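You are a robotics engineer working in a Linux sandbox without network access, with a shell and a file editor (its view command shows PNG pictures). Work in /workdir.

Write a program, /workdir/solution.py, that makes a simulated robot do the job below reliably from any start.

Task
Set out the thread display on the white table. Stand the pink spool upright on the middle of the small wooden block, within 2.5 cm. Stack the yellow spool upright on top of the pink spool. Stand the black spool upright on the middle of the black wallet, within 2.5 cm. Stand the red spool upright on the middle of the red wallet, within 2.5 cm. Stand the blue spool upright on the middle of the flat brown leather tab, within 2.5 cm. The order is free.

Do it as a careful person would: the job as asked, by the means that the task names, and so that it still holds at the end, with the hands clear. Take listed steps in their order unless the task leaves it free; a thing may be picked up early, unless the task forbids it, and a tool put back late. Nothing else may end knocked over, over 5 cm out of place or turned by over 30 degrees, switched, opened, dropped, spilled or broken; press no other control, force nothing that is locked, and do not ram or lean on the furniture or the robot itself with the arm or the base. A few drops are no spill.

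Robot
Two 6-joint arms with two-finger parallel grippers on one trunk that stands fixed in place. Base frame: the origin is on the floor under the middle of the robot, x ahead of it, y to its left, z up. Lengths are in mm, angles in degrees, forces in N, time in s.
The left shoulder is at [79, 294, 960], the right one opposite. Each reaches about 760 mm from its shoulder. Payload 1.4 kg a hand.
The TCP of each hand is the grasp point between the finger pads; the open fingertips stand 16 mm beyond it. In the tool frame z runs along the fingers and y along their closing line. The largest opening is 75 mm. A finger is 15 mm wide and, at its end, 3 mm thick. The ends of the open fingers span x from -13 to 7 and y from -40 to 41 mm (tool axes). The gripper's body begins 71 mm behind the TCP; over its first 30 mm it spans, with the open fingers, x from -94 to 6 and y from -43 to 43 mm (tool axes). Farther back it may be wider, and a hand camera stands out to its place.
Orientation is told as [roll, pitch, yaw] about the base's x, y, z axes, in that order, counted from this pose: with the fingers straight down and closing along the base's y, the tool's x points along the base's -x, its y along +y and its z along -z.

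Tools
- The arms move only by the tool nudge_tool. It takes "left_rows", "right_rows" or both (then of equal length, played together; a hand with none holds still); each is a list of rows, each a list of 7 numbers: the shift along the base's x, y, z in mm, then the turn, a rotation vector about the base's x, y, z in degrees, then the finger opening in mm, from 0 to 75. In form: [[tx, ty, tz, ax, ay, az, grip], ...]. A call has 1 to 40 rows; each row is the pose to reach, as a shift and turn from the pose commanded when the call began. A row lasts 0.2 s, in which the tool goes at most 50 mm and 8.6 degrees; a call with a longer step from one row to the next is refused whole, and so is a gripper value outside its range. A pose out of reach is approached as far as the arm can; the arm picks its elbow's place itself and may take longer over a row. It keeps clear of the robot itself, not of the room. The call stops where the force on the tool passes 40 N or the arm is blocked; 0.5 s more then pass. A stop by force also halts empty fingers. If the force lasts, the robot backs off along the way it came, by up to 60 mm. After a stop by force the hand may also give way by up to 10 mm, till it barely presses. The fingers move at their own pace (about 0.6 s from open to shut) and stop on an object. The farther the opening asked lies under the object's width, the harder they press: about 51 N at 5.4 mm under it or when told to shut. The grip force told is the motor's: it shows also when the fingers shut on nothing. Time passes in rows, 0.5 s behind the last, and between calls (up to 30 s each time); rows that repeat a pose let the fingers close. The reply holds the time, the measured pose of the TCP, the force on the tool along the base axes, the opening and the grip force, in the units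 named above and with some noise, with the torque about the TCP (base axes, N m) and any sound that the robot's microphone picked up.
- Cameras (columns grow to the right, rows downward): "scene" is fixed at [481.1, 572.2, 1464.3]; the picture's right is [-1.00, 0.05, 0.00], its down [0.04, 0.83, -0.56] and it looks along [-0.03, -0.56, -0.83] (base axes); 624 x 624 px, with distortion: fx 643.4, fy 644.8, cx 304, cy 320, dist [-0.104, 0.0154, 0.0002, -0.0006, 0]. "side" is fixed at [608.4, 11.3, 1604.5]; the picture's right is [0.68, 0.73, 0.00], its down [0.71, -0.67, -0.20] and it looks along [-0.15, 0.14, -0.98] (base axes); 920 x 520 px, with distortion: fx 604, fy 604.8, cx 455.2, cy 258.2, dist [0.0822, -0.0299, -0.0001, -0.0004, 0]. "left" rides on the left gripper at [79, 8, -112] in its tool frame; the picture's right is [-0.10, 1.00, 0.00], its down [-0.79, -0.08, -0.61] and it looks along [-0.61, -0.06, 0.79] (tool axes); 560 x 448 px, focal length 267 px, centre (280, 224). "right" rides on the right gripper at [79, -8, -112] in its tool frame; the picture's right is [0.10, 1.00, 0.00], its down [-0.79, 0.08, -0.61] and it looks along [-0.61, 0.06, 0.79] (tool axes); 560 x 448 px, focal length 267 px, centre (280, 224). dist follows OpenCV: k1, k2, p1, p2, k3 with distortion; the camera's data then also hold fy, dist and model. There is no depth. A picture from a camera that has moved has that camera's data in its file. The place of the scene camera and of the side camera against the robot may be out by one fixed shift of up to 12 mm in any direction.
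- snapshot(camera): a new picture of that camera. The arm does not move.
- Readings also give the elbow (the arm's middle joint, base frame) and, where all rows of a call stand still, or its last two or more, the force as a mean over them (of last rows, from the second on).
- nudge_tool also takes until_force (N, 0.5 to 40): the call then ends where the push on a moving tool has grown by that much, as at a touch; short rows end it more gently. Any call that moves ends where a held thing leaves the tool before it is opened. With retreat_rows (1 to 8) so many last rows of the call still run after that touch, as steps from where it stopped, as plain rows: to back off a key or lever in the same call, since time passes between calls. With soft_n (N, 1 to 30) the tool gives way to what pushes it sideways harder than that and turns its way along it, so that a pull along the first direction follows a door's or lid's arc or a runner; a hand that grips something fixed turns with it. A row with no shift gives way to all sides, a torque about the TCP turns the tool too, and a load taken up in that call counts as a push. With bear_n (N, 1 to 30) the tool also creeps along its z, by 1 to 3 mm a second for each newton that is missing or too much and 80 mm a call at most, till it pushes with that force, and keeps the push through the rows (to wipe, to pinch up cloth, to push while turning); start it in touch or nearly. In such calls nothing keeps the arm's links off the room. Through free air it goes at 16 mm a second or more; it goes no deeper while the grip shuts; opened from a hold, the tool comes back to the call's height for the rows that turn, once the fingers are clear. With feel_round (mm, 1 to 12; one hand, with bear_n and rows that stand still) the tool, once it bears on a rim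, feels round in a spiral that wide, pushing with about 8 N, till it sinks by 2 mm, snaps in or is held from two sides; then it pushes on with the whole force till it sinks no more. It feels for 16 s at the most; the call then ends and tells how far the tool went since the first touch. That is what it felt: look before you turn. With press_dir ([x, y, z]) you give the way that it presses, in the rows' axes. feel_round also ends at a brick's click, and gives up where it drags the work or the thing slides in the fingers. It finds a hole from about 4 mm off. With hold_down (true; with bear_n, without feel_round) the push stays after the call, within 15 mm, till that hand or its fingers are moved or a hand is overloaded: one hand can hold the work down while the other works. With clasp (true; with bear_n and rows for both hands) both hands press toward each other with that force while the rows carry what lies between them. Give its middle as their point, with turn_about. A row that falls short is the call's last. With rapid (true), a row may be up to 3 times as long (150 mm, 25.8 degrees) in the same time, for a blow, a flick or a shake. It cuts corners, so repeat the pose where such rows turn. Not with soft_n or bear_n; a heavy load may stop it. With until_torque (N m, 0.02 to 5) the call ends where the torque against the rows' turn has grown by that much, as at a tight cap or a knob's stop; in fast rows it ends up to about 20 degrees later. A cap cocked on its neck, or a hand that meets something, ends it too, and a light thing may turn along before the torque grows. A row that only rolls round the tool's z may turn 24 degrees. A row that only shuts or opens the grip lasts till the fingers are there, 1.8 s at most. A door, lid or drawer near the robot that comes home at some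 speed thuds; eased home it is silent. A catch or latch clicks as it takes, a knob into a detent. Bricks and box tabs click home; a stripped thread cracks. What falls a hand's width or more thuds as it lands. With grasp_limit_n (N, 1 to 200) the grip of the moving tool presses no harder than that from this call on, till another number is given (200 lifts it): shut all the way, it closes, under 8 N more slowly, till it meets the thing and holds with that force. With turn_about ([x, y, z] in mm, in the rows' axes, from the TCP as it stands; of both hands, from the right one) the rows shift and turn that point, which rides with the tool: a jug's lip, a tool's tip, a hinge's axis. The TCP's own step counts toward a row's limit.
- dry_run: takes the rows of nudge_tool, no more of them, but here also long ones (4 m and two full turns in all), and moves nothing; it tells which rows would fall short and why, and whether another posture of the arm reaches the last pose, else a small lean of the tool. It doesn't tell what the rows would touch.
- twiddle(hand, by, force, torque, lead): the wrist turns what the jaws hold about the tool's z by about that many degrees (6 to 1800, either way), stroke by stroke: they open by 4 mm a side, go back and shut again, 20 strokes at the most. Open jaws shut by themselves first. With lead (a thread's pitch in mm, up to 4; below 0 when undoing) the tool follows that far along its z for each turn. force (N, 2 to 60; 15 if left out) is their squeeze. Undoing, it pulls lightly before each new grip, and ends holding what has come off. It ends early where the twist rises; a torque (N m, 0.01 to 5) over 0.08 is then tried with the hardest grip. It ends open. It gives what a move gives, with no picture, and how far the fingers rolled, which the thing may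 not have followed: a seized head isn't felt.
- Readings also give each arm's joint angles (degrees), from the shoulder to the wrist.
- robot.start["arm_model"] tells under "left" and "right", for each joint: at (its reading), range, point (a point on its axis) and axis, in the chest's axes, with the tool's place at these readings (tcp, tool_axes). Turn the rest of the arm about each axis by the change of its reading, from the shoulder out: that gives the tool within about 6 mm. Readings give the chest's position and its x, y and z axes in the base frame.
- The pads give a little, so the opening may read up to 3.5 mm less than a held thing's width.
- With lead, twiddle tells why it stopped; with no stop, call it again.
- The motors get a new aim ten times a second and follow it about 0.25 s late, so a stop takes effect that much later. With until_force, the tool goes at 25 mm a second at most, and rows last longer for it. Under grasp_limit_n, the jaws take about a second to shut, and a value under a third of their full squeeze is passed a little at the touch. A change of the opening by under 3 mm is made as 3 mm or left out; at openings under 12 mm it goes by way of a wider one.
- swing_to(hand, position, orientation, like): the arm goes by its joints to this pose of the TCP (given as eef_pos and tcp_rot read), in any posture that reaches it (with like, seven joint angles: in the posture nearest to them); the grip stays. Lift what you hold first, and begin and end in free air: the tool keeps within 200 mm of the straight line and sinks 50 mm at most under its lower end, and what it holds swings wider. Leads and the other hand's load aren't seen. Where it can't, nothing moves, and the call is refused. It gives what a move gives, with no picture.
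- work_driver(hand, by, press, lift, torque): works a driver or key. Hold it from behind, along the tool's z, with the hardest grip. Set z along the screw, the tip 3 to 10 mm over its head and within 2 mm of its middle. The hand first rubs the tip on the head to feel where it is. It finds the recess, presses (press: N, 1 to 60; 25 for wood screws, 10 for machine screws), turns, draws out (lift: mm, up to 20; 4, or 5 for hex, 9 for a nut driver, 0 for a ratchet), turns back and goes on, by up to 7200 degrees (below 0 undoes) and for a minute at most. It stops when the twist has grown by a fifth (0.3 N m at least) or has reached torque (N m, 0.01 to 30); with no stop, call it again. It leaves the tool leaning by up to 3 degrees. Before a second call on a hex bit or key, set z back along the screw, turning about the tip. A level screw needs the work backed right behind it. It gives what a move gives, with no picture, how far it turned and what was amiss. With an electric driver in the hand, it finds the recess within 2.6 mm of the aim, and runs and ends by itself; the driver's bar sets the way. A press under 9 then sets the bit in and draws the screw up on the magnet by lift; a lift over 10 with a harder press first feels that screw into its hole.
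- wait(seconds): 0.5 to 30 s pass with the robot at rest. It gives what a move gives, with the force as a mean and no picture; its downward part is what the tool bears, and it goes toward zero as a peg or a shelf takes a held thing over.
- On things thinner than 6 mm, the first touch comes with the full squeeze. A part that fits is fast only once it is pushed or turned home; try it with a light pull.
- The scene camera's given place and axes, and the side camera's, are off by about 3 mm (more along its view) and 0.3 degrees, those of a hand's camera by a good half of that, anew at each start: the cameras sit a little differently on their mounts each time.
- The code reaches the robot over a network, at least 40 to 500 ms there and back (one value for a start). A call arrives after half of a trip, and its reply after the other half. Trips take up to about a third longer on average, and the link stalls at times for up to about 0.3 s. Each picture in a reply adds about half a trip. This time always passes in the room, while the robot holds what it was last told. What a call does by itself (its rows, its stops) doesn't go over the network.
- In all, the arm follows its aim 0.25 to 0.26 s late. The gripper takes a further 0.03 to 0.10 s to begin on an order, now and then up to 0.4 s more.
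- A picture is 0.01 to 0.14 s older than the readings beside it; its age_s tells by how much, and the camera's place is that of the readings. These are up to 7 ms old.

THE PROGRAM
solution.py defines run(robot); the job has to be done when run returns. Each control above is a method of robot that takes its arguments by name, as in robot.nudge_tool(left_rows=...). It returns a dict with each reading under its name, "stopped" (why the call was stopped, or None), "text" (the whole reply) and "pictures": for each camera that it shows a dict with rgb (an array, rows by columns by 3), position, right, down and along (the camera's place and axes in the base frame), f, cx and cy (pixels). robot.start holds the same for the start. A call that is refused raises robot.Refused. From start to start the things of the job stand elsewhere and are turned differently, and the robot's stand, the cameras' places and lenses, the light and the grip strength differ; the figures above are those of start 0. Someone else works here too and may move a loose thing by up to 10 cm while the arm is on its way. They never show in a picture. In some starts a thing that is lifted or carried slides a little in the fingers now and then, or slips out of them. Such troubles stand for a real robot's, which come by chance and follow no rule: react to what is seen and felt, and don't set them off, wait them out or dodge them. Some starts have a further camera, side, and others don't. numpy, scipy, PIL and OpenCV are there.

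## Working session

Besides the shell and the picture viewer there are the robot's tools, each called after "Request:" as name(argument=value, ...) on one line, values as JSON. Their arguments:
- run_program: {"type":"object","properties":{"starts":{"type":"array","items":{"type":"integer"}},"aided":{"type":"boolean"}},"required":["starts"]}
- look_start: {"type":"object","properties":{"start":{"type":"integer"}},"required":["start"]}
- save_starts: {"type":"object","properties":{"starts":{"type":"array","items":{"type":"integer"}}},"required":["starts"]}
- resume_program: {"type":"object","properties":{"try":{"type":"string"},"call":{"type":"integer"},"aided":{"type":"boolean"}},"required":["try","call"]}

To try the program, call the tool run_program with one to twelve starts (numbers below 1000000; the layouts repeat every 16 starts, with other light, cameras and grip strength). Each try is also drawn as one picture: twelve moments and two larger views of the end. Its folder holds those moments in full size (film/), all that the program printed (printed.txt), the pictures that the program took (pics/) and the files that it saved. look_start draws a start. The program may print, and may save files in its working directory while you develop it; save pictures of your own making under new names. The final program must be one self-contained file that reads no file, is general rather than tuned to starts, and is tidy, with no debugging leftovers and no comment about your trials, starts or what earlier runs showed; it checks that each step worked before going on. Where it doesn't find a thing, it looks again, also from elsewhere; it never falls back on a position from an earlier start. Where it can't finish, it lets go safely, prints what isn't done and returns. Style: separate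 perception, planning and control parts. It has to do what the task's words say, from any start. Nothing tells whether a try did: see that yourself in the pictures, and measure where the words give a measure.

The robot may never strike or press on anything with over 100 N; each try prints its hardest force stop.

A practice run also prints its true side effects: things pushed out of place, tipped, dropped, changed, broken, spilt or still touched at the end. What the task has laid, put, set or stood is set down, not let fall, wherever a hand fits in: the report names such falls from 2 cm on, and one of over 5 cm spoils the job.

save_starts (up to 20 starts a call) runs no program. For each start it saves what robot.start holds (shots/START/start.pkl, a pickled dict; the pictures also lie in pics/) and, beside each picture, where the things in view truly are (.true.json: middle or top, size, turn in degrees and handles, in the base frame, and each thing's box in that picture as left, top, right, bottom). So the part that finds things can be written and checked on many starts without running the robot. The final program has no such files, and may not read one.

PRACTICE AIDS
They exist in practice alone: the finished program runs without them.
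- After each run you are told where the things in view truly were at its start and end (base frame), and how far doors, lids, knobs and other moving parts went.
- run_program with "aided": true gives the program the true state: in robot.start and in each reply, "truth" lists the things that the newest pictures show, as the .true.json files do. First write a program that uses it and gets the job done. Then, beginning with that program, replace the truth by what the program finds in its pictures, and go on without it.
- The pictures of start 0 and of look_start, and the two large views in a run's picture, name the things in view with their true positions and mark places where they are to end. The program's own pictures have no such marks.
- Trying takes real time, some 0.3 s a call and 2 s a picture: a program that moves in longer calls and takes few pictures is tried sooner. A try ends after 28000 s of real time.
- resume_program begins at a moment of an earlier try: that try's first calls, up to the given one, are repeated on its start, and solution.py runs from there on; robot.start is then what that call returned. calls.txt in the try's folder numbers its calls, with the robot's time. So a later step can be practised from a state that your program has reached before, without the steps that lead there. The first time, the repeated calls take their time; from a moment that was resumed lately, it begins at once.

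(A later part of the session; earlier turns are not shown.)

```bash
cd /workdir && cat dev/p4_ctrl.py
```

```text
# ==================================================================================================
# Control
# ==================================================================================================

class Setback(Exception):
    """A step did not go as planned: the job backs off, looks afresh and goes on from there."""


def miss(pose, aim):
    """How far a pose is off its aim, counting a degree as a millimetre."""
    step = displacement(pose, aim)
    return max(np.linalg.norm(step[:3]), np.linalg.norm(step[3:]) / DEGREE)


class Hand:
    """Takes one arm through postures, making up for the friction in its joints."""

    MOST_ROWS, MOST_STRAIN = 39, 30.0

    def __init__(self, robot, world, side):
        self.robot, self.world, self.side, self.chain = robot, world, side, world.chains[side]
        self.command, self.lead, self.opening = world.joints[side], np.zeros(6), 75.0

    def follow(self, legs, pace):
        """Goes along legs of postures, at up to pace mm a row."""
        path = np.vstack([self._timed(leg, pace) for leg in legs])
        for first in range(0, len(path), self.MOST_ROWS):
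            self._play(path[first:first + self.MOST_ROWS])

    def grip(self, opening):
        self.opening = opening
        self._send(np.zeros((2, 6)))

    def is_holding(self):
        return abs(self.world.openings[self.side] - (2 * Spool.radius - 2)) < 5

    def _timed(self, leg, pace):
        """One posture for each row, easing in and out; a nearly straight elbow has to bend slowly."""
        tools = self.chain.forward(leg)[0]
        steps, bends = displacement(tools[:-1], tools[1:]), np.abs(np.diff(leg, axis=0)) / DEGREE
        rows = np.max([np.linalg.norm(steps[:, :3], axis=1) / pace,
                       np.linalg.norm(steps[:, 3:], axis=1) / DEGREE / (pace / 6), bends.max(1) / 6,
                       bends[:, 2] / np.interp(leg[1:, 2] / DEGREE, [32, 45, 70], [0.6, 1.5, 6])], axis=0)
        times = np.append(0, np.cumsum(rows))
        shares = np.linspace(0, 1, int(1.5 * times[-1]) + 2)[1:]
        return np.column_stack([np.interp(times[-1] * shares ** 2 * (3 - 2 * shares), times, joint) for joint in leg.T])

    def _friction(self, joints):
        """How far each joint trails its command; the shoulder's share grows with the load on it."""
        reach = np.linalg.norm((self.chain.forward(joints)[0][:3, 3] - self.chain.points[0])[:2])
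        return 0.85 * np.radians([0.2, np.interp(reach, [350, 620], [0.52, 0.88]), 0.33, 0.32, 0.24, 0.2])

    def _play(self, path):
        previous = self.world.joints[self.side]
        offset, commands = self.command - previous - self.lead, [self.command]
        for joints in [*path, path[-1]]:
            friction = self._friction(joints)
            self.lead = np.clip(self.lead + 6 * (joints - previous), -friction, friction)
            commands.append(joints + offset + self.lead)
            previous = joints
        poses = self.chain.forward(np.array(commands))[0]
        self._send(displacement(poses[0], poses[1:]))
        self.command = commands[-1]
        self._check_strain()

    def _check_strain(self):
        """Eases off where the tool has stayed far behind its command."""
        reached = self.world.joints[self.side]
        strain = displacement(self.chain.forward(self.command)[0], self.chain.forward(reached)[0])
        if np.linalg.norm(strain[:3]) > self.MOST_STRAIN:
            self._send(np.outer(np.linspace(0.2, 1, 5), strain))
            self._give_up(reached, "something is in its way")

    def _give_up(self, joints, why):
        self.command, self.lead = joints, np.zeros(6)
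        if self.side not in self.world.held or self.is_holding():
            self.world.stops[self.side].append(self.world.tool(self.side))
        raise Setback(f"the {self.side} hand was stopped: {why}")

    def _send(self, steps):
        rows = [[*step[:3].tolist(), *np.degrees(step[3:]).tolist(), self.opening] for step in steps]
        try:
            reply = self.robot.nudge_tool(**{self.side + "_rows": rows})
        except self.robot.Refused as refusal:
            raise Setback(f"a move of the {self.side} hand was refused: {refusal}") from refusal
        self.world.take_readings(reply)
        trouble = reply["stopped"] or reply.get(self.side + " hand out of reach, approached as far as the arm can")
        if trouble:
            self._give_up(self.world.joints[self.side], trouble)


class Job:
    """Moves the spools one by one, looking before and after each step."""

    MOST_MOVES = 24
    FAST, CAREFUL, SLOW, GENTLE = 36, 26, 10, 4

    def __init__(self, robot):
        self.robot, self.world = robot, World(robot.start)
        self.planner = Planner(self.world)
        self.hands = {side: Hand(robot, self.world, side) for side in SIDES}
        self.deliveries, self.shaken = 0, False

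    def run(self):
        self.world.survey(self._views(self.robot.start["pictures"]))
        for _ in range(self.MOST_MOVES):
            if self.attempt(self.move_a_spool) is False:
                break
        else:
            for _ in range(3):
                if self.attempt(self.wind_up):
                    break
        self.report()

    def attempt(self, step):
        """Gives what the step gives, or None after a setback."""
        try:
            if self.shaken:
                self.shaken = False
                self.back_off()
            return step()
        except Setback as setback:
            print(f"Setback: {setback}.")
            self.shaken = True

    def move_a_spool(self):
        """Gives False when there is nothing more that can be done."""
        if not self.world.held:
            pick = self.choose()
            if pick is None:
                return False
            self.planner.note_try(pick)
            self.deliveries = 0
            self.take(pick)
        self.deliver(*self.world.held)
        return True

    def wind_up(self):
        for side in list(self.world.held):
            self.put_aside(side)
        self.take_stock(0)
        return True

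    def report(self):
        for name in self.planner.undone():
            print(f"Not done: the {name} does not stand on the {GOALS[name]}.")
        if not self.planner.undone():
            print("All five spools stand in their places.")

    # ---- looking

    def _views(self, pictures):
        return [self.world.view(camera, pictures[camera])
                for camera in [*self.world.fixed_cameras, *SIDES] if camera in pictures]

    def _shoot(self, cameras):
        return self._views({camera: self.robot.snapshot(camera=camera)["pictures"][camera] for camera in cameras})

    def survey(self):
        self.world.survey(self._shoot([*self.world.fixed_cameras, *SIDES]))

    def take_stock(self, variant):
        for side in sorted(SIDES, key=lambda side: -self.world.tool(side)[0, 3]):
            self.go(side, self.planner.lookout(side, variant), self.FAST)
        self.survey()

    def choose(self):
        """Finds the things from the lookouts and plans a move; looks from elsewhere if any is missing."""
        self.take_stock(0)
        if len(self.world.anchors) < len(SHAPES):
            for variant in (1, 2):
                self.take_stock(variant)
                if len(self.world.anchors) == len(SHAPES):
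                    break
            self.take_stock(0)
        return self.planner.next_pick()

    def look(self, side, watched):
        """Takes a close look with the hand's camera; the watched thing has to be where it is expected."""
        if side in self.world.held and not self.hands[side].is_holding():
            raise Setback(f"the {self.world.held[side].name} has left the hand")
        matches = self.world.look(*self._shoot([side]), watched)
        if watched and matches[watched].score < GOOD_MATCH and matches[watched].seen > 0.15:
            self.world.forget(watched)
            raise Setback(f"the {watched} is not where it was")

    # ---- moving

    def go(self, side, pose, pace):
        """Takes a hand over the things to a pose; the other hand makes way where it has to."""
        if miss(self.world.tool(side), pose) > 20:
            route = self.planner.route(side, pose)
            if self.planner.meets_other_arm(side, route):
                self.hands[OTHER[side]].follow(self.planner.route_aside(OTHER[side]), self.FAST)
            self.hands[side].follow(route, pace)

    def move(self, side, pose, pace):
        self.hands[side].follow([self.planner.line(side, self.world.joints[side], pose)], pace)

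    def rise(self, side, height):
        above = raised(self.world.tool(side), height)
        for _ in range(3):
            self.move(side, above, self.SLOW)
            if self.world.tool(side)[2, 3] > above[2, 3] - 9:
                return

    def home_in(self, side, watched, aim, within):
        """Moves to aim(), which follows from the estimate, and looks, till the hand is seen to be there."""
        for _ in range(4):
            for _ in range(4):
                if miss(self.world.tool(side), aim()) > 0.7 * within:
                    self.move(side, aim(), self.SLOW)
            self.look(side, watched)
            if miss(self.world.tool(side), aim()) < within:
                return
        if miss(self.world.tool(side), aim()) > 3 * within:
            raise Setback(f"the {side} hand does not get to its aim")

    def take(self, pick):
        world, hand, name, side = self.world, self.hands[pick.side], pick.name, pick.side
        print(f"Taking the {name} with the {side} hand.")

        def aim(height):
            return lambda: raised(world.pose(name) @ pick.on_spool, height)

        hand.opening = OPEN
        self.go(side, aim(75)(), self.FAST)
        self.look(side, name)
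        self.home_in(side, name, aim(45), 5)
        if is_lying(world.pose(name)):
            # From close by, a lying spool may show little but its white end.
            self.home_in(side, None, aim(12), 3)
            self.home_in(side, None, aim(0), 2.5)
        else:
            self.home_in(side, name, aim(0), 2.5)
        hand.grip(2 * Spool.radius + 8)
        hand.grip(2 * Spool.radius - 12)
        if not hand.is_holding():
            raise Setback(f"the fingers did not close on the {name}")
        world.grasp(side, name)
        self.rise(side, 12)
        self.look(side, None)

    def deliver(self, side):
        """Stands the held spool on its goal or, where that cannot be reached, on a free spot."""
        name, in_hand, _ = self.world.held[side]
        self.deliveries += 1
        place = self.planner.place(side, name, in_hand, self.planner.destination(name))
        if place.cost < NO_PLAN and self.deliveries < 5:
            self.stand(side, place)
        else:
            self.put_aside(side)

    def put_aside(self, side):
        name, in_hand, _ = self.world.held[side]
        self.stand(side, self.planner.place(side, name, in_hand, None))

    def stand(self, side, place):
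        world, (name, planned_hold, _) = self.world, self.world.held[side]
        print(f"Setting the {name} on the {place.base or 'table'}.")

        def target():
            return (world.pose(place.base) if place.base else np.eye(4)) @ place.on_base

        def aim(height):
            def tool():
                if miss(world.held[side].in_hand, planned_hold) > 12:
                    raise Setback(f"the {name} has slid in the fingers")
                return raised(target() @ np.linalg.inv(world.held[side].in_hand), height)
            return tool

        within = 2 if place.base in GOALS else 5
        self.go(side, aim(38)(), self.CAREFUL)
        self.look(side, place.base)
        self.home_in(side, place.base, aim(12), within)
        self.lower(side, place.base, target)
        if place.base and not self.planner.is_in_place(name, world.load_pose(side)):
            raise Setback(f"the {name} has come down off the middle")
        self.hands[side].grip(2 * Spool.radius + 6)
        world.release(side)
        self.planner.fallen.discard(name)
        self.hands[side].grip(OPEN)
        self.rise(side, 55)
        self.look(side, None)

    def lower(self, side, base, target):
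        """Lowers the held spool till it is seen to be down or, with the joints' friction taken up, sinks no more."""
        world, hull = self.world, SHAPES[self.world.held[side].name].hull

        def gap():
            return place_points(world.load_pose(side), hull)[:, 2].min() - place_points(target(), hull)[:, 2].min()

        for push in range(6):
            before = gap()
            depth = min(before - 0.5, 4.5 if push else np.inf)
            self.move(side, raised(world.tool(side), -depth), self.GENTLE)
            self.look(side, base)
            if gap() < 2.8 or (push and before - gap() < 0.3 * depth):
                break
        if gap() > 15:
            raise Setback("the spool does not come down")

    def back_off(self):
        """Keeps hold of a spool that is still in the hand and looks round; frees an empty hand."""
        for side, hand in self.hands.items():
            if side in self.world.held:
                self.rise(side, 30)
                if not hand.is_holding():
                    self.planner.fallen.add(self.world.held.pop(side).name)
            if side not in self.world.held and hand.opening < OPEN:
                hand.grip(OPEN)
        self.survey()


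def run(robot):
    Job(robot).run()
```

```bash
cd /workdir && ls runs/027_start316/pics | grep png | sed -n 1,80p | tr '\n' ' '; python3 - <<'E'
from PIL import Image, ImageDraw
def sheet(run, names, out):
    ims=[Image.open(f'runs/{run}/pics/{n}.png').convert('RGB') for n in names]
    W=480;H=400
    S=Image.new('RGB',(W*3,H*((len(ims)+2)//3)))
    for i,(im,n) in enumerate(zip(ims,names)):
        im=im.copy(); im.thumbnail((W,H)); ImageDraw.Draw(im).text((4,4),n,fill=(255,255,0))
        S.paste(im,((i%3)*W,(i//3)*H))
    S.save(out)
sheet('027_start316',['046_left','048_left','051_left','064_right','067_right','070_right','040_scene','052_scene','071_scene'],'/tmp/s316.png')
sheet('027_start344',['045_right','048_right','053_right','066_right','068_right','073_right','039_scene','054_scene','074_scene'],'/tmp/s344.png')
E
```

```text
000_left.png 000_right.png 000_scene.png 000_side.png 004_scene.png 005_side.png 006_left.png 007_right.png 010_right.png 012_right.png 018_right.png 023_right.png 026_right.png 029_right.png 032_right.png 037_right.png 040_scene.png 041_side.png 042_left.png 043_right.png 046_left.png 048_left.png 051_left.png 052_scene.png 053_side.png 054_left.png 055_right.png 058_scene.png 059_side.png 060_left.png 061_right.png 064_right.png 067_right.png 070_right.png 071_scene.png 072_side.png 073_left.png 074_right.png 077_scene.png 078_side.png 079_left.png 080_right.png 083_left.png 085_left.png 089_left.png 094_left.png 096_left.png 100_left.png 102_left.png 106_left.png 109_scene.png 110_side.png 111_left.png 112_right.png 114_left.png 117_left.png 120_left.png 125_left.png 127_left.png 129_left.png 131_left.png 134_left.png 138_left.png 140_scene.png 141_side.png 142_left.png 143_right.png 145_left.png 149_left.png 151_left.png 155_left.png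 158_left.png 161_left.png 164_left.png 166_left.png 168_left.png 173_left.png 175_scene.png 176_side.png 177_left.png 
```

View /tmp/s316.png

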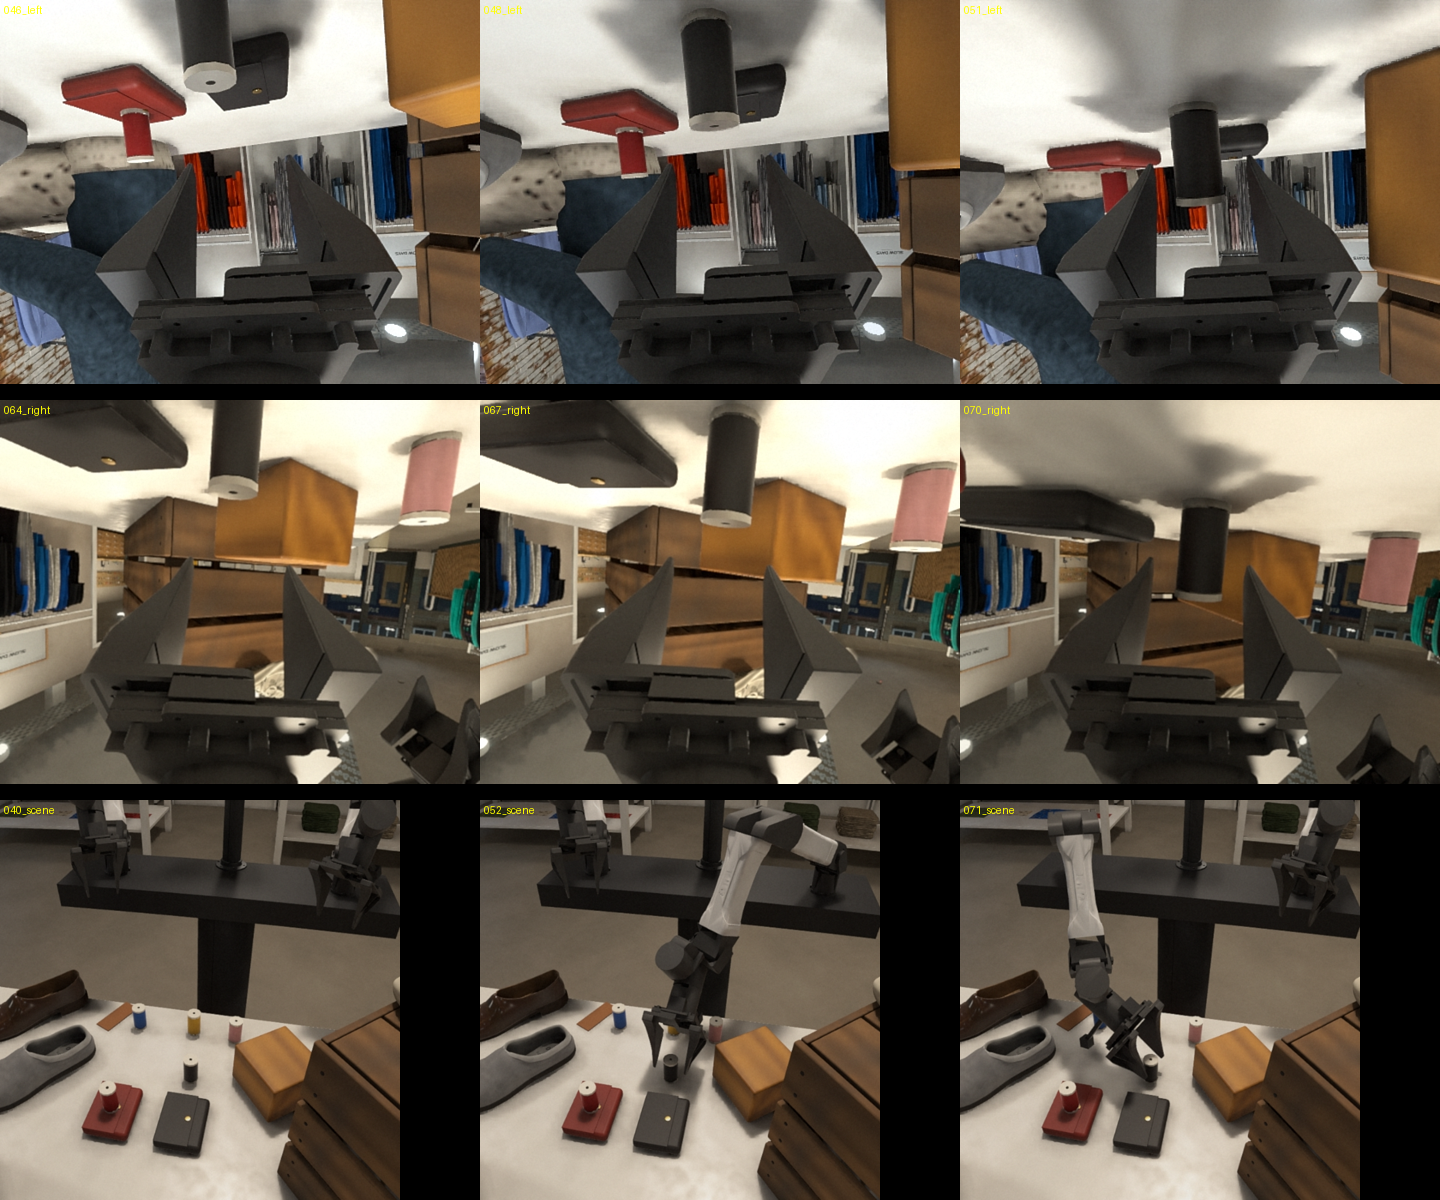

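View /tmp/s344.png

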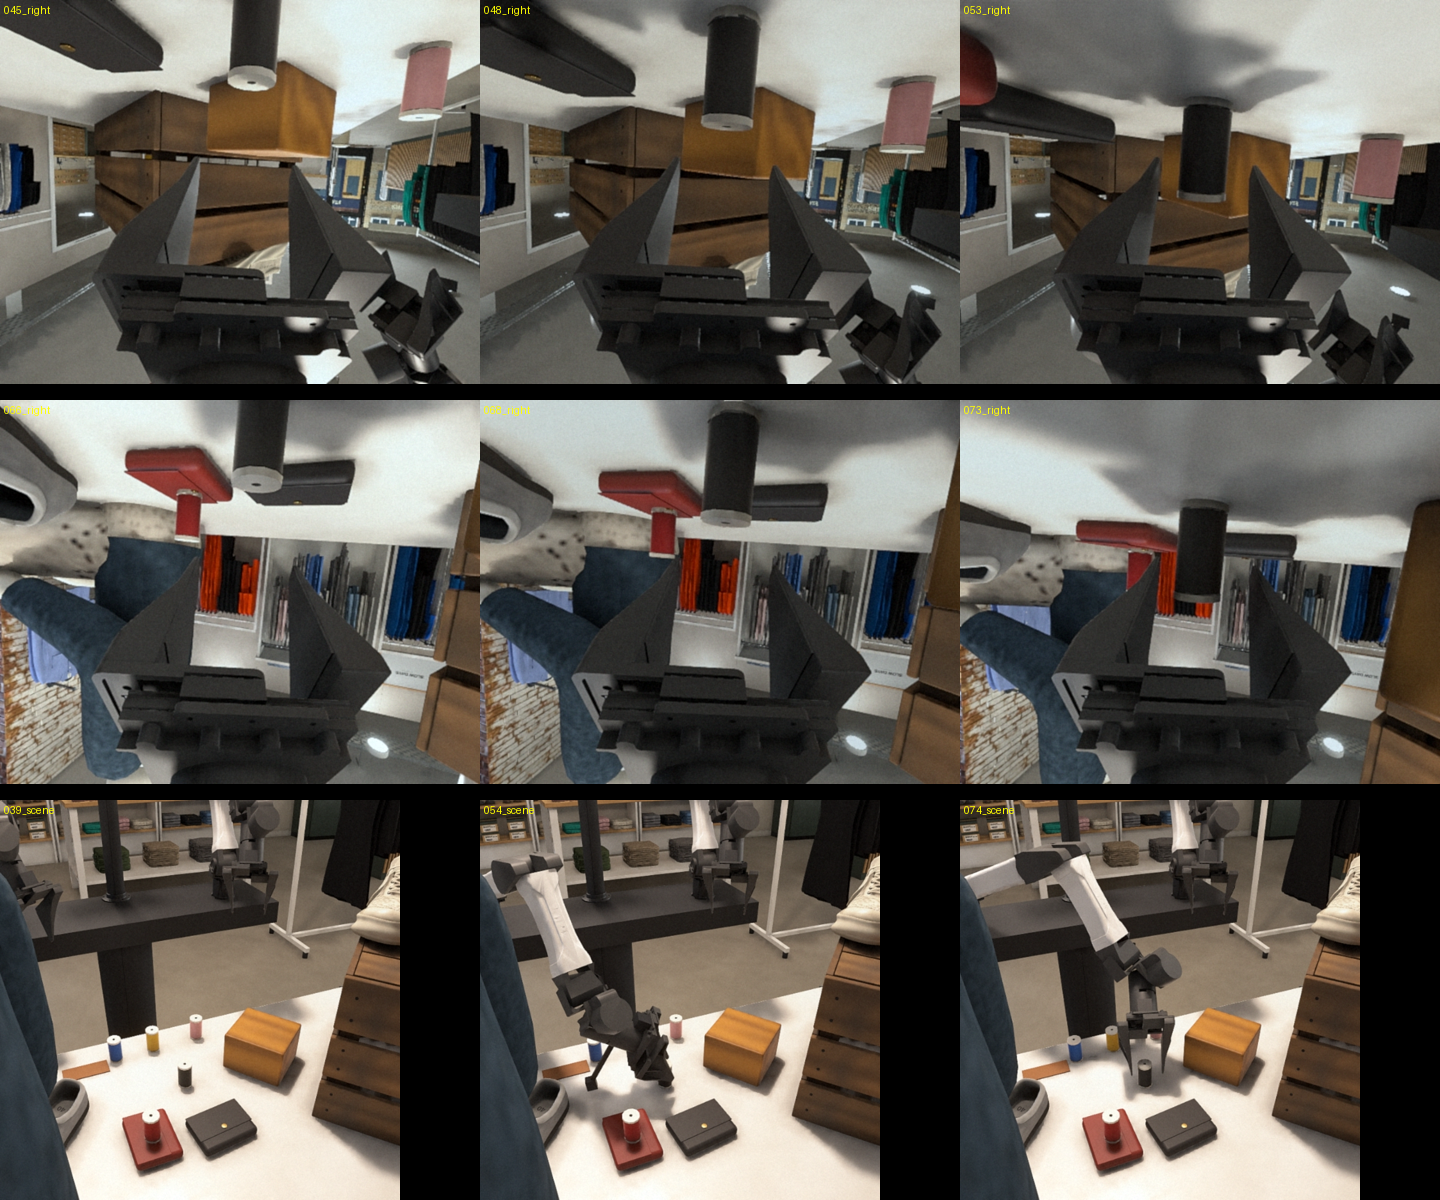

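```bash
cd /workdir && cat dev/p2_perc.py
```

```text
# ==================================================================================================
# Perception
# ==================================================================================================

# Hue and its half range in degrees, least and greatest saturation, least brightness.
PAINTS = {"blue": (223, 15, 0.37, 2, 0.12), "yellow": (44.5, 8, 0.48, 2, 0.25),
          "pink": (-1, 19, 0.11, 0.52, 0.3), "red": (1, 11, 0.42, 2, 0.15),
          "wood": (31.5, 5, 0.48, 2, 0.2), "leather": (22.5, 5, 0.41, 2, 0.15)}
GOOD_MATCH, SURE_MATCH = 0.55, 0.8
LEAST_SUPPORT, FIRM_SUPPORT = 0.12, 0.5
CELL = 4.0
GRID = np.stack(np.meshgrid(*(np.arange(*ends, CELL) for ends in WORK_AREA.T), 0, indexing="ij"), -1)[:, :, 0]
Match = namedtuple("Match", "score seen")
Load = namedtuple("Load", "name in_hand as_grasped")
Masks = namedtuple("Masks", "hidden backdrop alike")


def fill_hull(image, pixels):
    hull = cv2.convexHull(np.round(np.clip(pixels, -3000, 3000) * 8).astype(np.int32))
    cv2.fillConvexPoly(image, hull, 1, cv2.LINE_8, 3)


def square(width):
    return np.ones((width, width), np.uint8)


def opened(mask, width):
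    """The mask without its parts narrower than width."""
    return cv2.morphologyEx(mask.astype(np.uint8), cv2.MORPH_OPEN, square(width))


def sample(image, pixels):
    pixels = pixels.astype(np.float32)
    return cv2.remap(image, pixels[..., 0], pixels[..., 1], cv2.INTER_LINEAR,
                     borderMode=cv2.BORDER_REPLICATE)


def camera_pose(picture):
    axes = np.array([picture["right"], picture["down"], picture["along"]]).T
    return make_pose(picture["position"], Rotation.from_matrix(axes).as_matrix())


class View:
    """One picture with its camera model. Its pose, colours and hidden parts are set by the World."""

    def __init__(self, camera, picture):
        self.camera, self.raw = camera, picture["rgb"].astype(np.float32)
        self.given = self.pose = camera_pose(picture)
        self.focal = np.array([picture["f"], picture.get("fy", picture["f"])])
        self.centre = np.array([picture["cx"], picture["cy"]]) - 0.5
        self.distortion = picture.get("dist")
        self.size = np.array(self.raw.shape[1::-1])
        self.hidden = np.zeros(self.raw.shape[:2], np.uint8)
        self.joints = self.rgb = self.light = self.hsv = None
        self.layers, self.tolerance = {}, 18

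    @property
    def eye(self):
        return self.pose[:3, 3]

    def depth(self, points):
        return (points - self.eye) @ self.pose[:3, 2]

    def project(self, points):
        local = (points - self.eye) @ self.pose[:3, :3]
        flat = local[..., :2] / np.maximum(local[..., 2:], 5)
        if self.distortion is not None:
            k1, k2, p1, p2, k3 = self.distortion
            x, y = flat[..., 0], flat[..., 1]
            r2 = np.minimum(x * x + y * y, 1.5)
            gain = 1 + r2 * (k1 + r2 * (k2 + r2 * k3))
            flat = np.stack([x * gain + 2 * p1 * x * y + p2 * (r2 + 2 * x * x),
                             y * gain + 2 * p2 * x * y + p1 * (r2 + 2 * y * y)], -1)
        return flat * self.focal + self.centre

    def slopes(self, points):
        """Pixels moved per mm along each axis, as n x 2 x 3."""
        return np.stack([self.project(points + a / 2) - self.project(points - a / 2)
                         for a in np.eye(3)], -1)

    def at_height(self, pixel, height):
        """The point at that height which shows at the pixel; None if the ray does not get there."""
        aim = np.array(pixel, float)
        for _ in range(4):
            ray = self.pose[:3, :3] @ np.append((aim - self.centre) / self.focal, 1)
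            aim += pixel - self.project(self.eye + 100 * ray)
        if ray[2] > -0.05 or height > self.eye[2]:
            return None
        return self.eye + ray * (height - self.eye[2]) / ray[2]

    def inside(self, pixels):
        return ((pixels >= 1) & (pixels <= self.size - 2)).all(-1)

    def white_level(self):
        """The colour of the lit table top, from the bright part of the area before the robot."""
        spots = corners(np.arange(400, 800, 8), np.arange(-280, 280, 8), [0])
        pixels = self.project(spots)
        pixels = pixels[self.inside(pixels)].astype(int)
        colours = self.raw[pixels[:, 1], pixels[:, 0]] if len(pixels) > 200 else self.raw.reshape(-1, 3)
        brightness = colours.mean(1)
        level = np.percentile(brightness, 90)
        bright = colours[brightness > 0.6 * level]
        bright = bright[bright.max(1) <= max(249, np.percentile(bright.max(1), 10))]
        return level * np.median(bright / bright.mean(1, keepdims=True), axis=0)

    def balance(self, white):
        self.rgb = (self.raw / white).astype(np.float32)
        self.light = self.rgb ** 2.2
        self.hsv = cv2.cvtColor(cv2.GaussianBlur(self.rgb, (0, 0), 0.7), cv2.COLOR_RGB2HSV)

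    def layer(self, paint):
        """How much each pixel looks like the paint, from 0 to 1."""
        if paint not in self.layers:
            hue, saturation, value = cv2.split(self.hsv)
            if paint == "table":
                likeness = self._table_pixels()
            elif paint == "black":
                likeness = ramp(value, 0.42, 0.30) * ramp(saturation * value, 0.12, 0.07)
            elif paint == "white":
                paleness = self.rgb.min(2) + 0.05
                ridges = paleness / cv2.morphologyEx(cv2.blur(paleness, (2, 2)), cv2.MORPH_OPEN, square(7))
                likeness = np.maximum(ramp(value, 0.28, 0.40) * ramp(saturation, 0.32, 0.18), ramp(ridges, 1.25, 1.6))
            else:
                middle, spread, palest, richest, darkest = PAINTS[paint]
                if paint + " spool" in GOALS:
                    palest = np.maximum(palest * self._thread_richness(), 0.11)
                likeness = (ramp(np.abs((hue - middle + 180) % 360 - 180), 1.25 * spread, 0.8 * spread)
                            * ramp(saturation, 0.85 * palest, 1.15 * palest)
                            * ramp(saturation, 1.1 * richest, 0.9 * richest)
                            * ramp(value, 0.7 * darkest, darkest))
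            self.layers[paint] = likeness.astype(np.float32)
        return self.layers[paint]

    def _table_pixels(self):
        """Pale, smooth regions that reach the brightness of the white top somewhere."""
        _, saturation, value = cv2.split(cv2.cvtColor(cv2.GaussianBlur(self.rgb, (0, 0), 1.2), cv2.COLOR_RGB2HSV))
        slope = np.hypot(*np.gradient(np.log(value + 0.02)))
        smooth = ((saturation < 0.2) & (value > 0.4) & (slope < 0.03)).astype(np.uint8)
        count, labels = cv2.connectedComponents(smooth, connectivity=4)
        white = np.bincount(labels[value > 0.85], minlength=count) > 150
        white[0] = False
        return cv2.dilate(white[labels].astype(np.uint8), square(5))

    def _thread_richness(self):
        """The share of its saturation that upright thread keeps: seen steeply it mirrors the table."""
        flat = (np.indices(self.size).T - self.centre) / self.focal
        rays = unit(np.dstack([flat, np.ones(flat.shape[:2])])) @ self.pose[:3, :3].T
        return np.interp(np.hypot(rays[..., 0], rays[..., 1]), [0.25, 0.65], [0.55, 1])

    def cover(self, mask, points):
        """Marks the picture of a convex body in the mask."""
        if self.depth(points).max() > 15:
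            fill_hull(mask, self.project(points))

    def shows(self, name, pose):
        """Whether the thing would lie before the camera and at least partly in the picture."""
        hull = place_points(pose, SHAPES[name].hull)
        pixels = self.project(hull)
        return (self.depth(hull).min() > 25 and (pixels.max(0) > 0).all()
                and (pixels.min(0) < self.size).all())

    def outline(self, name, pose):
        """The thing's outline as points in space, their pixels, and outward normals in the picture."""
        points, tangents, outward = SHAPES[name].outline(pose[:3, :3].T @ (self.eye - pose[:3, 3]))
        points = place_points(pose, points)
        pixels = self.project(points)
        along, away = (self.project(points + 0.1 * d @ pose[:3, :3].T) - pixels for d in (tangents, outward))
        normals = unit(along)[:, ::-1] * [1, -1]
        return points, pixels, normals * np.sign((normals * away).sum(1, keepdims=True))


def match_region(view, name, pose, masks, radius):
    """Scores the thing's coloured region at each shift up to radius, as maps of score and share seen.

    Paint is no sign before a thing of the same paint; white flanges are one before any painted thing.
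    """
    shape = SHAPES[name]
    outline, hull = view.outline(name, pose)[1], view.project(place_points(pose, shape.hull))
    rim = int(np.clip(0.12 * np.ptp(hull, axis=0).min(), 3, 8))
    low = np.floor(np.maximum(hull.min(0), -radius - 60)).astype(int) - rim - 1
    high = np.ceil(np.minimum(hull.max(0), view.size + radius + 60)).astype(int) + rim + 2
    body, painted = np.zeros((2, *(high - low)[::-1]), np.uint8)
    if isinstance(shape, Spool):
        fill_hull(body, hull - low)
        cv2.fillPoly(painted, [np.round((outline - low) * 8).astype(np.int32)], 1, cv2.LINE_8, 3)
    else:
        fill_hull(painted, outline - low)
    body |= painted
    around, flanges = cv2.dilate(body, square(2 * rim + 1)) - body, body - painted
    painted = cv2.erode(painted, square(3))

    def window(image):
        shift = np.float32([[1, 0, radius - low[0]], [0, 1, radius - low[1]]])
        size = tuple(map(int, high - low + 2 * radius))
        return cv2.warpAffine(image, shift, size, flags=cv2.INTER_NEAREST).astype(np.float32)

    def sums(region, layer, among):
        """The layer's sum over the region and the region's area, both among the given pixels."""
        return np.array([cv2.matchTemplate(image, region.astype(np.float32), cv2.TM_CCORR)
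                         for image in (layer * among, among)])

    def share(found, region, if_unseen):
        doubt = 2 + 0.02 * region.sum()
        return (found[0] + doubt * if_unseen) / (found[1] + doubt)

    visible, paint = window(1 - masks.hidden), window(view.layer(shape.paint))
    plain = visible * (1 - cv2.dilate(window(masks.alike), square(5)))
    signs, strays, whole = sums(painted, paint, plain), sums(around, paint, plain), 1
    if isinstance(shape, Spool):
        white = window(view.layer("white"))
        near_white, backed = cv2.dilate(white, square(3)), visible * cv2.erode(window(masks.backdrop), square(7))
        clearness = ramp(np.linalg.norm(np.cross(pose[:3, 2], unit(view.eye - pose[:3, 3]))), 0.25, 0.45)
        whole = ((0.3 + 0.7 * ramp(share(sums(flanges, white, visible), flanges, 0.6), 0.1, 0.6))
                 * (1 - clearness * ramp(share(sums(painted, paint, visible), painted, 0.6), 0.6, 0.2)))
        signs, strays = clearness * signs, clearness * strays
        if backed.any():
            signs, strays = signs + 3 * sums(flanges, near_white, backed), strays + sums(around, white, backed)
    score = share(signs, painted, 0.5) - 0.8 * share(strays, around, 0.2)
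    return score * whole, np.clip(signs[1] / max(painted.sum(), 90), 0, 1)


def merit(score, seen):
    return (score - 0.3) * ramp(seen, 0, 0.6)


def best_shift(view, name, pose, masks, radius):
    """The shift in the picture at which the thing matches best, and that match."""
    score, seen = match_region(view, name, pose, masks, radius)
    row, column = np.unravel_index(merit(score, seen).argmax(), score.shape)
    return np.array([column, row]) - radius, Match(score[row, column], seen[row, column])


def find_edges(view, name, pose, masks, reach):
    """Seeks the paint's edge across the outline.

    Gives the outline's points with an edge, their normals, how far out the edge lies in pixels,
    and how many points were open to view.
    """
    points, pixels, normals = view.outline(name, pose)
    offsets = np.arange(-reach - 4, reach + 4.1, 0.5)
    probes = pixels[:, None] + offsets[:, None] * normals[:, None]
    sideways = (normals[:, ::-1] * [1, -1])[:, None]
    colour = sum(sample(view.light, probes + k * sideways) for k in (-1, 0, 1)) / 3
    paint = sample(view.layer(SHAPES[name].paint), probes)
    own = np.zeros_like(masks.alike)
    view.cover(own, place_points(pose, SHAPES[name].hull))
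    blocked = (sample(masks.hidden | (masks.alike > cv2.dilate(own, square(3))), probes) > 0) | ~view.inside(probes)
    spots, rows = np.arange(8, len(offsets) - 8), np.arange(len(points))
    drop = sum(paint[:, spots - k] - paint[:, spots + k] for k in (3, 4, 5, 6)) / 4
    drop *= ~(blocked[:, spots - 4] | blocked[:, spots] | blocked[:, spots + 4])
    sharpness = np.linalg.norm(colour[:, spots + 1] - colour[:, spots - 1], axis=2)
    best = (np.maximum(drop, 0) * np.sqrt(sharpness) * (1 - 0.3 * (offsets[spots] / reach) ** 2)).argmax(1)
    profile = colour[rows[:, None], spots[best, None] + np.arange(-5, 6)]
    inner, contrast = profile[:, :3].mean(1), profile[:, -3:].mean(1) - profile[:, :3].mean(1)
    strength = (contrast ** 2).sum(1) + 1e-9
    beyond = np.clip(((profile[:, 1:-1] - inner[:, None]) * contrast[:, None]).sum(2) / strength[:, None], 0, 1)
    misses = offsets[spots[best]] + 0.5 * (4.5 - beyond.sum(1))
    found = (drop[rows, best] > 0.45) & (strength > 0.001)
    return points[found], normals[found], misses[found], (found | ~blocked.any(1)).sum()


def edge_noise(view, name, points):
    return 0.45 + SHAPES[name].roughness * view.focal[0] / view.depth(points)


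def edge_agreement(view, name, pose, masks):
    """The share of the outline along which the picture has an edge of the thing's shape."""
    points, normals, misses, in_view = find_edges(view, name, pose, masks, 2)
    slack = np.column_stack([normals, np.ones(len(points))])
    misses = misses - slack @ np.linalg.solve(slack.T @ slack + 2 * np.eye(3), slack.T @ misses)
    return (1.5 + (np.abs(misses) < edge_noise(view, name, points)).sum()) / (3 + in_view)


def bare_share(view, point, masks):
    """The share of a ring on the table round the point that shows as bare top."""
    pixels = view.project(point * [1, 1, 0] + 32 * about(2, np.arange(24) * np.pi / 12)[:, :, 0])
    open_to_view = view.inside(pixels) & (sample(masks.hidden | masks.backdrop, pixels[None])[0] == 0)
    return (1 + sample(view.layer("table"), pixels[None])[0, open_to_view].sum()) / (2 + open_to_view.sum())


def edge_terms(view, name, pose, masks, reach):
    """Weighted equations rows @ step = misses for a step of the thing that puts it on its edges."""
    points, normals, misses, _ = find_edges(view, name, pose, masks, reach)
    pull = (normals[:, :, None] * view.slopes(points)).sum(1)
    noise = edge_noise(view, name, points)
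    weights = np.sqrt(min(1, 16 / max(len(points), 1)) / (1 + (misses / np.maximum(noise, reach / 3)) ** 2)) / noise
    return np.hstack([pull, np.cross(points - pose[:3, 3], pull)]) * weights[:, None], misses * weights


def fit_alone(view, name, pose, masks, freedom, radius):
< truncated lines 291-460 >
...and_parts(side, self.openings[side])
        own = side == view.camera
        margin = corners(*[[-1.2, 1.2] if own else [-7, 7]] * 3)
        for part in parts[:4] if own else parts:
            view.cover(view.hidden, place_points(tool, (part[:, None] + margin).reshape(-1, 3)))
        if not own:
            links = self.links(side, self.joints[side])
            for ends in (links[:2], links[1:]):
                view.cover(view.hidden, (ends[:, None] + corners(*[[-38, 38]] * 3)).reshape(-1, 3))
            if side in self.held:
                self._hide_load(view, side)

    def _hide_load(self, view, side):
        hull = (SHAPES[self.held[side].name].hull[:, None] + corners(*[[-1, 1]] * 3)).reshape(-1, 3)
        view.cover(view.hidden, place_points(self.load_pose(side), hull))

    def _camera(self, view, state):
        if view.camera in SIDES:
            return self.tool(view.camera, view.joints, state) @ self.mounts[view.camera]
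        return raised(displaced(view.given, state[self.slots[view.camera]]), -TABLE_GUESS - state[0])

    def _camera_slopes(self, view):
        """The camera's step for each element of the state, as 6 x n."""
        slopes = np.zeros((6, len(self.mean)))
        for k in [0, *self.slots[view.camera]]:
            moved = self._camera(view, self.mean + 1e-4 * (np.arange(len(self.mean)) == k))
            slopes[:, k] = displacement(view.pose, moved) / 1e-4
        return slopes

    def _in_state(self, view, name, rows, camera_slopes):
        """Turns rows on a thing's step into rows on the state, in which the camera moves too."""
        lever = np.cross(self.pose(name)[:3, 3] - view.eye, rows[:, :3])
        result = -np.hstack([rows[:, :3], rows[:, 3:] + lever]) @ camera_slopes
        result[:, self.slots[name]] += rows
        return result

    def masks(self, view, name, pose):
        """The pixels of what hides a thing, of the slabs behind it, and of what has its paint there."""
        hidden, (backdrop, alike) = view.hidden.copy(), np.zeros((2, *view.hidden.shape), np.uint8)
        hull = place_points(pose, SHAPES[name].hull)
        for other, other_pose in self.poses().items():
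            if other == name:
                continue
            other_hull = place_points(other_pose, SHAPES[other].hull)
            below = other_hull[:, 2].max() < hull[:, 2].min() + 4
            above = other_hull[:, 2].min() > hull[:, 2].max() - 4
            nearer = (np.linalg.norm((middle_of(other, other_pose) - view.eye)[:2])
                      < np.linalg.norm((middle_of(name, pose) - view.eye)[:2]))
            if not below and (above or nearer):
                view.cover(hidden, other_hull)
                continue
            if other not in GOALS:
                view.cover(backdrop, place_points(other_pose, SHAPES[other].core))
            if SHAPES[other].paint == SHAPES[name].paint:
                view.cover(alike, other_hull)
        return Masks(hidden, backdrop, alike)

    def match(self, view, name, pose, radius=1):
        if not view.shows(name, pose):
            return Match(0, 0)
        return best_shift(view, name, pose, self.masks(view, name, pose), radius)[1]

    def absorb(self, view):
        """Updates the estimate from a view; gives for each known thing how well it matches there."""
        prior = self.mean.copy()
        view.pose = self._camera(view, prior)
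        names = [name for name, pose in self.poses().items() if view.shows(name, pose)]
        while True:
            self.mean = prior.copy()
            view.pose = self._camera(view, prior)
            information = self._align(view, names, prior)
            matches = {name: self.match(view, name, pose) for name, pose in self.poses().items()}
            doubtful = [name for name in names if matches[name].score < GOOD_MATCH and matches[name].seen > 0.15]
            if not doubtful:
                self.covariance = np.linalg.inv(information)
                self.covariance = (self.covariance + self.covariance.T) / 2
                if sum(matches[name].seen for name in names) > 1.5:
                    view.tolerance = 4
                return matches
            names = [name for name in names if name not in doubtful]

    def _align(self, view, names, prior):
        """Moves the mean till the named things lie on their edges; gives the information matrix."""
        information = prior_information = np.linalg.inv(self.covariance)
        if not names:
            return information
        camera_slopes = self._camera_slopes(view)

        def solve(rows, misses):
            normal = rows.T @ rows + prior_information
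            self.mean = self.mean + np.linalg.solve(normal, rows.T @ misses - prior_information @ (self.mean - prior))
            view.pose = self._camera(view, self.mean)
            return normal

        rows = [self._in_state(view, name, np.hstack([view.slopes(middle_of(name, self.pose(name))),
                                                      np.zeros((2, 3))]), camera_slopes) for name in names]
        spread = np.median([np.sqrt(np.trace(r @ self.covariance @ r.T)) for r in rows])
        radius = int(np.clip(2.5 * spread + 4, 6, 50))
        total = 0
        for name in names:
            pose = self.pose(name)
            score, seen = match_region(view, name, pose, self.masks(view, name, pose), radius)
            total = total + np.maximum(score, 0) * seen
        total = cv2.GaussianBlur(total, (0, 0), 0.5 + radius / 25)
        shift = np.array(np.unravel_index(total.argmax(), total.shape))[::-1] - radius
        solve(np.vstack(rows) / 4, np.tile(shift, len(names)) / 4)
        for round_, reach in enumerate((12, 12, 9, 7, 5, 3, 2, 2)):
            if round_ % 3 == 0:
                camera_slopes = self._camera_slopes(view)
                masks = {name: self.masks(view, name, self.pose(name)) for name in names}
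            terms = [(name, *edge_terms(view, name, self.pose(name), masks[name], min(reach, radius)))
                     for name in names]
            information = solve(np.vstack([self._in_state(view, name, rows, camera_slopes) for name, rows, _ in terms]),
                                np.concatenate([misses for _, _, misses in terms]))
        return information

    def see_load(self, view):
        """Measures how the spool sits in the hand that took this view, unless the view leaves doubt."""
        name, _, as_grasped = self.held[view.camera]
        tool = self.tool(view.camera)
        pose = tool @ as_grasped
        axes = pose[:3, :3]
        pivot = np.cross(axes[:, 1], pose[:3, 3] - tool[:3, 3])
        freedom = np.vstack([np.column_stack([axes * [1.5, 1, 4], 4 * DEGREE * pivot, np.zeros((3, 2))]),
                             np.column_stack([np.zeros((3, 3)), 4 * DEGREE * axes[:, 1], DEGREE * tool[:3, :3:2]])])
        pose, match = fit_alone(view, name, pose, self.masks(view, name, pose), freedom, 36)
        so_far = self.match(view, name, self.load_pose(view.camera))
        if match.score > np.clip(so_far.score + 0.35, 0.4, SURE_MATCH):
            self.held[view.camera] = Load(name, np.linalg.inv(tool) @ pose, as_grasped)
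        self._hide_load(view, view.camera)

    def look(self, view, watched):
        if view.camera in self.held:
            self.see_load(view)
        if watched:
            self.loosen(watched, 3)
        return self.absorb(view)

    def _seeds(self, view, name):
        """Spots where the thing would rest if it were one of the best patches of its paint in the view."""
        shape, alike = SHAPES[name], np.zeros_like(view.hidden)
        for other, pose in self.poses().items():
            if other != name and SHAPES[other].paint == shape.paint:
                view.cover(alike, place_points(pose, SHAPES[other].hull))
        signs = view.layer(shape.paint) * (1 - cv2.dilate(alike, square(7)))
        spots = GRID.copy()
        if name in GOALS:
            signs += view.layer("white") * cv2.erode(alike, square(5))
            spots[..., 2] = self.level_at(GRID, name)
        middles = spots + shape.height / 2 * UP
        pixels = view.project(middles)
        plan = sample(signs * (1 - view.hidden), pixels) * (view.inside(pixels) & (view.depth(middles) > 50))
        width = shape.breadth / CELL
        patches = cv2.GaussianBlur(plan, (0, 0), width / 3) - 1.6 * cv2.GaussianBlur(plan, (0, 0), width)
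        peaks = (patches > 0.05) & (patches == cv2.dilate(patches, square(int(width) | 1)))
        return spots[peaks][np.argsort(-patches[peaks])[:7]]

    def _candidates(self, view, name, postures):
        """The poses at which the thing matches well anywhere in the work area of this view."""
        shape, freedom = SHAPES[name], np.diag([8, 8, 0, 0, 0, 10 * DEGREE])[:, [0, 1, 5]]
        for seed in self._seeds(view, name):
            poses = [pose for pose in make_pose(seed) @ postures if view.shows(name, pose)]
            if not poses:
                continue
            masks, middle = self.masks(view, name, poses[0]), middle_of(name, poses[0])
            radius = int(np.clip((20 + 0.3 * shape.breadth) * view.focal[0] / view.depth(middle), 8, 60))
            (shift, match), pose = max(((best_shift(view, name, pose, masks, radius), pose) for pose in poses),
                                       key=lambda trial: merit(*trial[0][1]))
            spot = view.at_height(view.project(middle) + shift, middle[2])
            if match.score > 0.3 and spot is not None:
                pose = make_pose(spot - middle) @ pose
                if (view.shows(name, pose) and abs(self.level_at(spot[None], name)[0] - seed[2]) < 5
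                        and self.room(spot[None], [name])[0] > 4):
                    yield fit_alone(view, name, pose, self.masks(view, name, pose), freedom, 6)[0]

    def _support(self, name, pose, views):
        """The weight of evidence that the views give for a pose."""
        total = 0
        for view in views:
            if view.shows(name, pose):
                masks = self.masks(view, name, pose)
                shift, (score, seen) = best_shift(view, name, pose, masks, view.tolerance)
                if name in GOALS and score > 0.3:
                    shifted = make_pose(np.linalg.pinv(view.slopes(middle_of(name, pose))) @ shift) @ pose
                    score *= 0.6 + 0.4 * ramp(edge_agreement(view, name, shifted, masks), 0.2, 0.55)
                    if middle_of(name, pose)[2] < Spool.height / 2 + 2:
                        score *= 0.6 + 0.4 * ramp(bare_share(view, middle_of(name, shifted), masks), 0.15, 0.4)
                total += max(score - GOOD_MATCH, -0.25) * ramp(seen, 0.15, 0.7)
        return total

    def search(self, name, views):
        """Looks for a thing all over the views; gives whether it was found in a new place."""
        best, best_support = None, LEAST_SUPPORT
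        known = self.pose(name) if name in self.anchors else None
        known_support = -1 if known is None else self._support(name, known, views)
        if known_support > -LEAST_SUPPORT:
            best, best_support = known, max(known_support, 0) + LEAST_SUPPORT
        for postures in SHAPES[name].postures():
            if best_support < FIRM_SUPPORT:
                for pose in [pose for view in views for pose in self._candidates(view, name, postures)]:
                    support = self._support(name, pose, views) - LEAST_SUPPORT * is_lying(pose)
                    if support > best_support:
                        best, best_support = pose, support
        if best is None:
            self.forget(name)
        elif best is not known:
            self.put(name, best, 6)
        return best is not None and best is not known

    def survey(self, views):
        """Checks all things against the views and searches for those that are not where they were."""
        carried = [load.name for load in self.held.values()]
        for view in views:
            if view.camera in self.held:
                self.see_load(view)
        if not self.anchors:
            for name in SHAPES:
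                self.search(name, [view for view in views if view.camera not in SIDES])
        for name in self.anchors:
            self.loosen(name, 3)
        for _ in range(3):
            for view in views:
                self.absorb(view)
            if not any([self.search(name, views) for name in SHAPES if name not in carried]):
                break
        self.clutter.update(views, self.poses())


def read_pose(reply, side):
    """The tool's pose in the base frame as the motors tell it."""
    axes = Rotation.from_euler("xyz", reply[side + "_tcp_rot"], degrees=True).as_matrix()
    return make_pose(reply[side + "_eef_pos"], axes @ FINGERS_DOWN)


class Clutter:
    """A map of the unknown things on the table, in layers: what no camera sees the bare top through."""

    FLOORS = np.array([0.0, 95, 150, 220])

    def __init__(self):
        self.gaps = np.full((*GRID.shape[:2], len(self.FLOORS)), 1000, np.float32)
        self.front_edge = self.nearest_thing = WORK_AREA[1, 0]

    def update(self, views, poses):
        spots = GRID[:, :, None] + np.outer(self.FLOORS, UP)
        bare, covered = np.zeros((2, *self.gaps.shape), int)
        for view in views:
            known = view.hidden.copy()
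            for name, pose in poses.items():
                view.cover(known, place_points(pose, SHAPES[name].hull))
            pixels = view.project(spots)
            hidden, table = (sample(image, pixels.reshape(len(GRID), -1, 2)).reshape(bare.shape)
                             for image in (known, view.layer("table")))
            seen = view.inside(pixels) & (view.depth(spots) > 50) & (hidden == 0)
            bare += seen & (table > 0.5)
            covered += seen & (table <= 0.5)
        for name, pose in poses.items():
            near = SHAPES[name].distance(place_points(np.linalg.inv(pose), GRID + UP))
            bare[near < 20] += 1
            bare[near < 0], covered[near < 0] = 2, 0
        self.nearest_thing = min([self.nearest_thing, *(pose[0, 3] for pose in poses.values())])
        off_top = ((bare[..., 0] <= covered[..., 0]).mean(1) > 0.45) & (GRID[:, 0, 0] < self.nearest_thing - 15)
        self.front_edge = GRID[off_top, 0, 0].max(initial=self.nearest_thing - 75)
        blocked = (covered[..., 0] > 0) & (GRID[..., 0] > self.front_edge)
        for layer in range(len(self.FLOORS)):
            blocked = opened(blocked & (opened(bare[..., layer] > 0, 3) == 0), 5 + 4 * layer)
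            self.gaps[..., layer] = CELL * np.minimum(cv2.distanceTransform(1 - blocked, cv2.DIST_L2, 5), 250)

    def distance(self, points):
        cells = np.round((points[..., :2] - WORK_AREA[0]) / CELL).astype(int)
        cells = np.clip(cells, 0, np.array(GRID.shape[:2]) - 1)
        above = np.maximum(points[..., 2:] - np.append(self.FLOORS[1:], np.inf), 0)
        return np.hypot(self.gaps[cells[..., 0], cells[..., 1]], above).min(-1)
```

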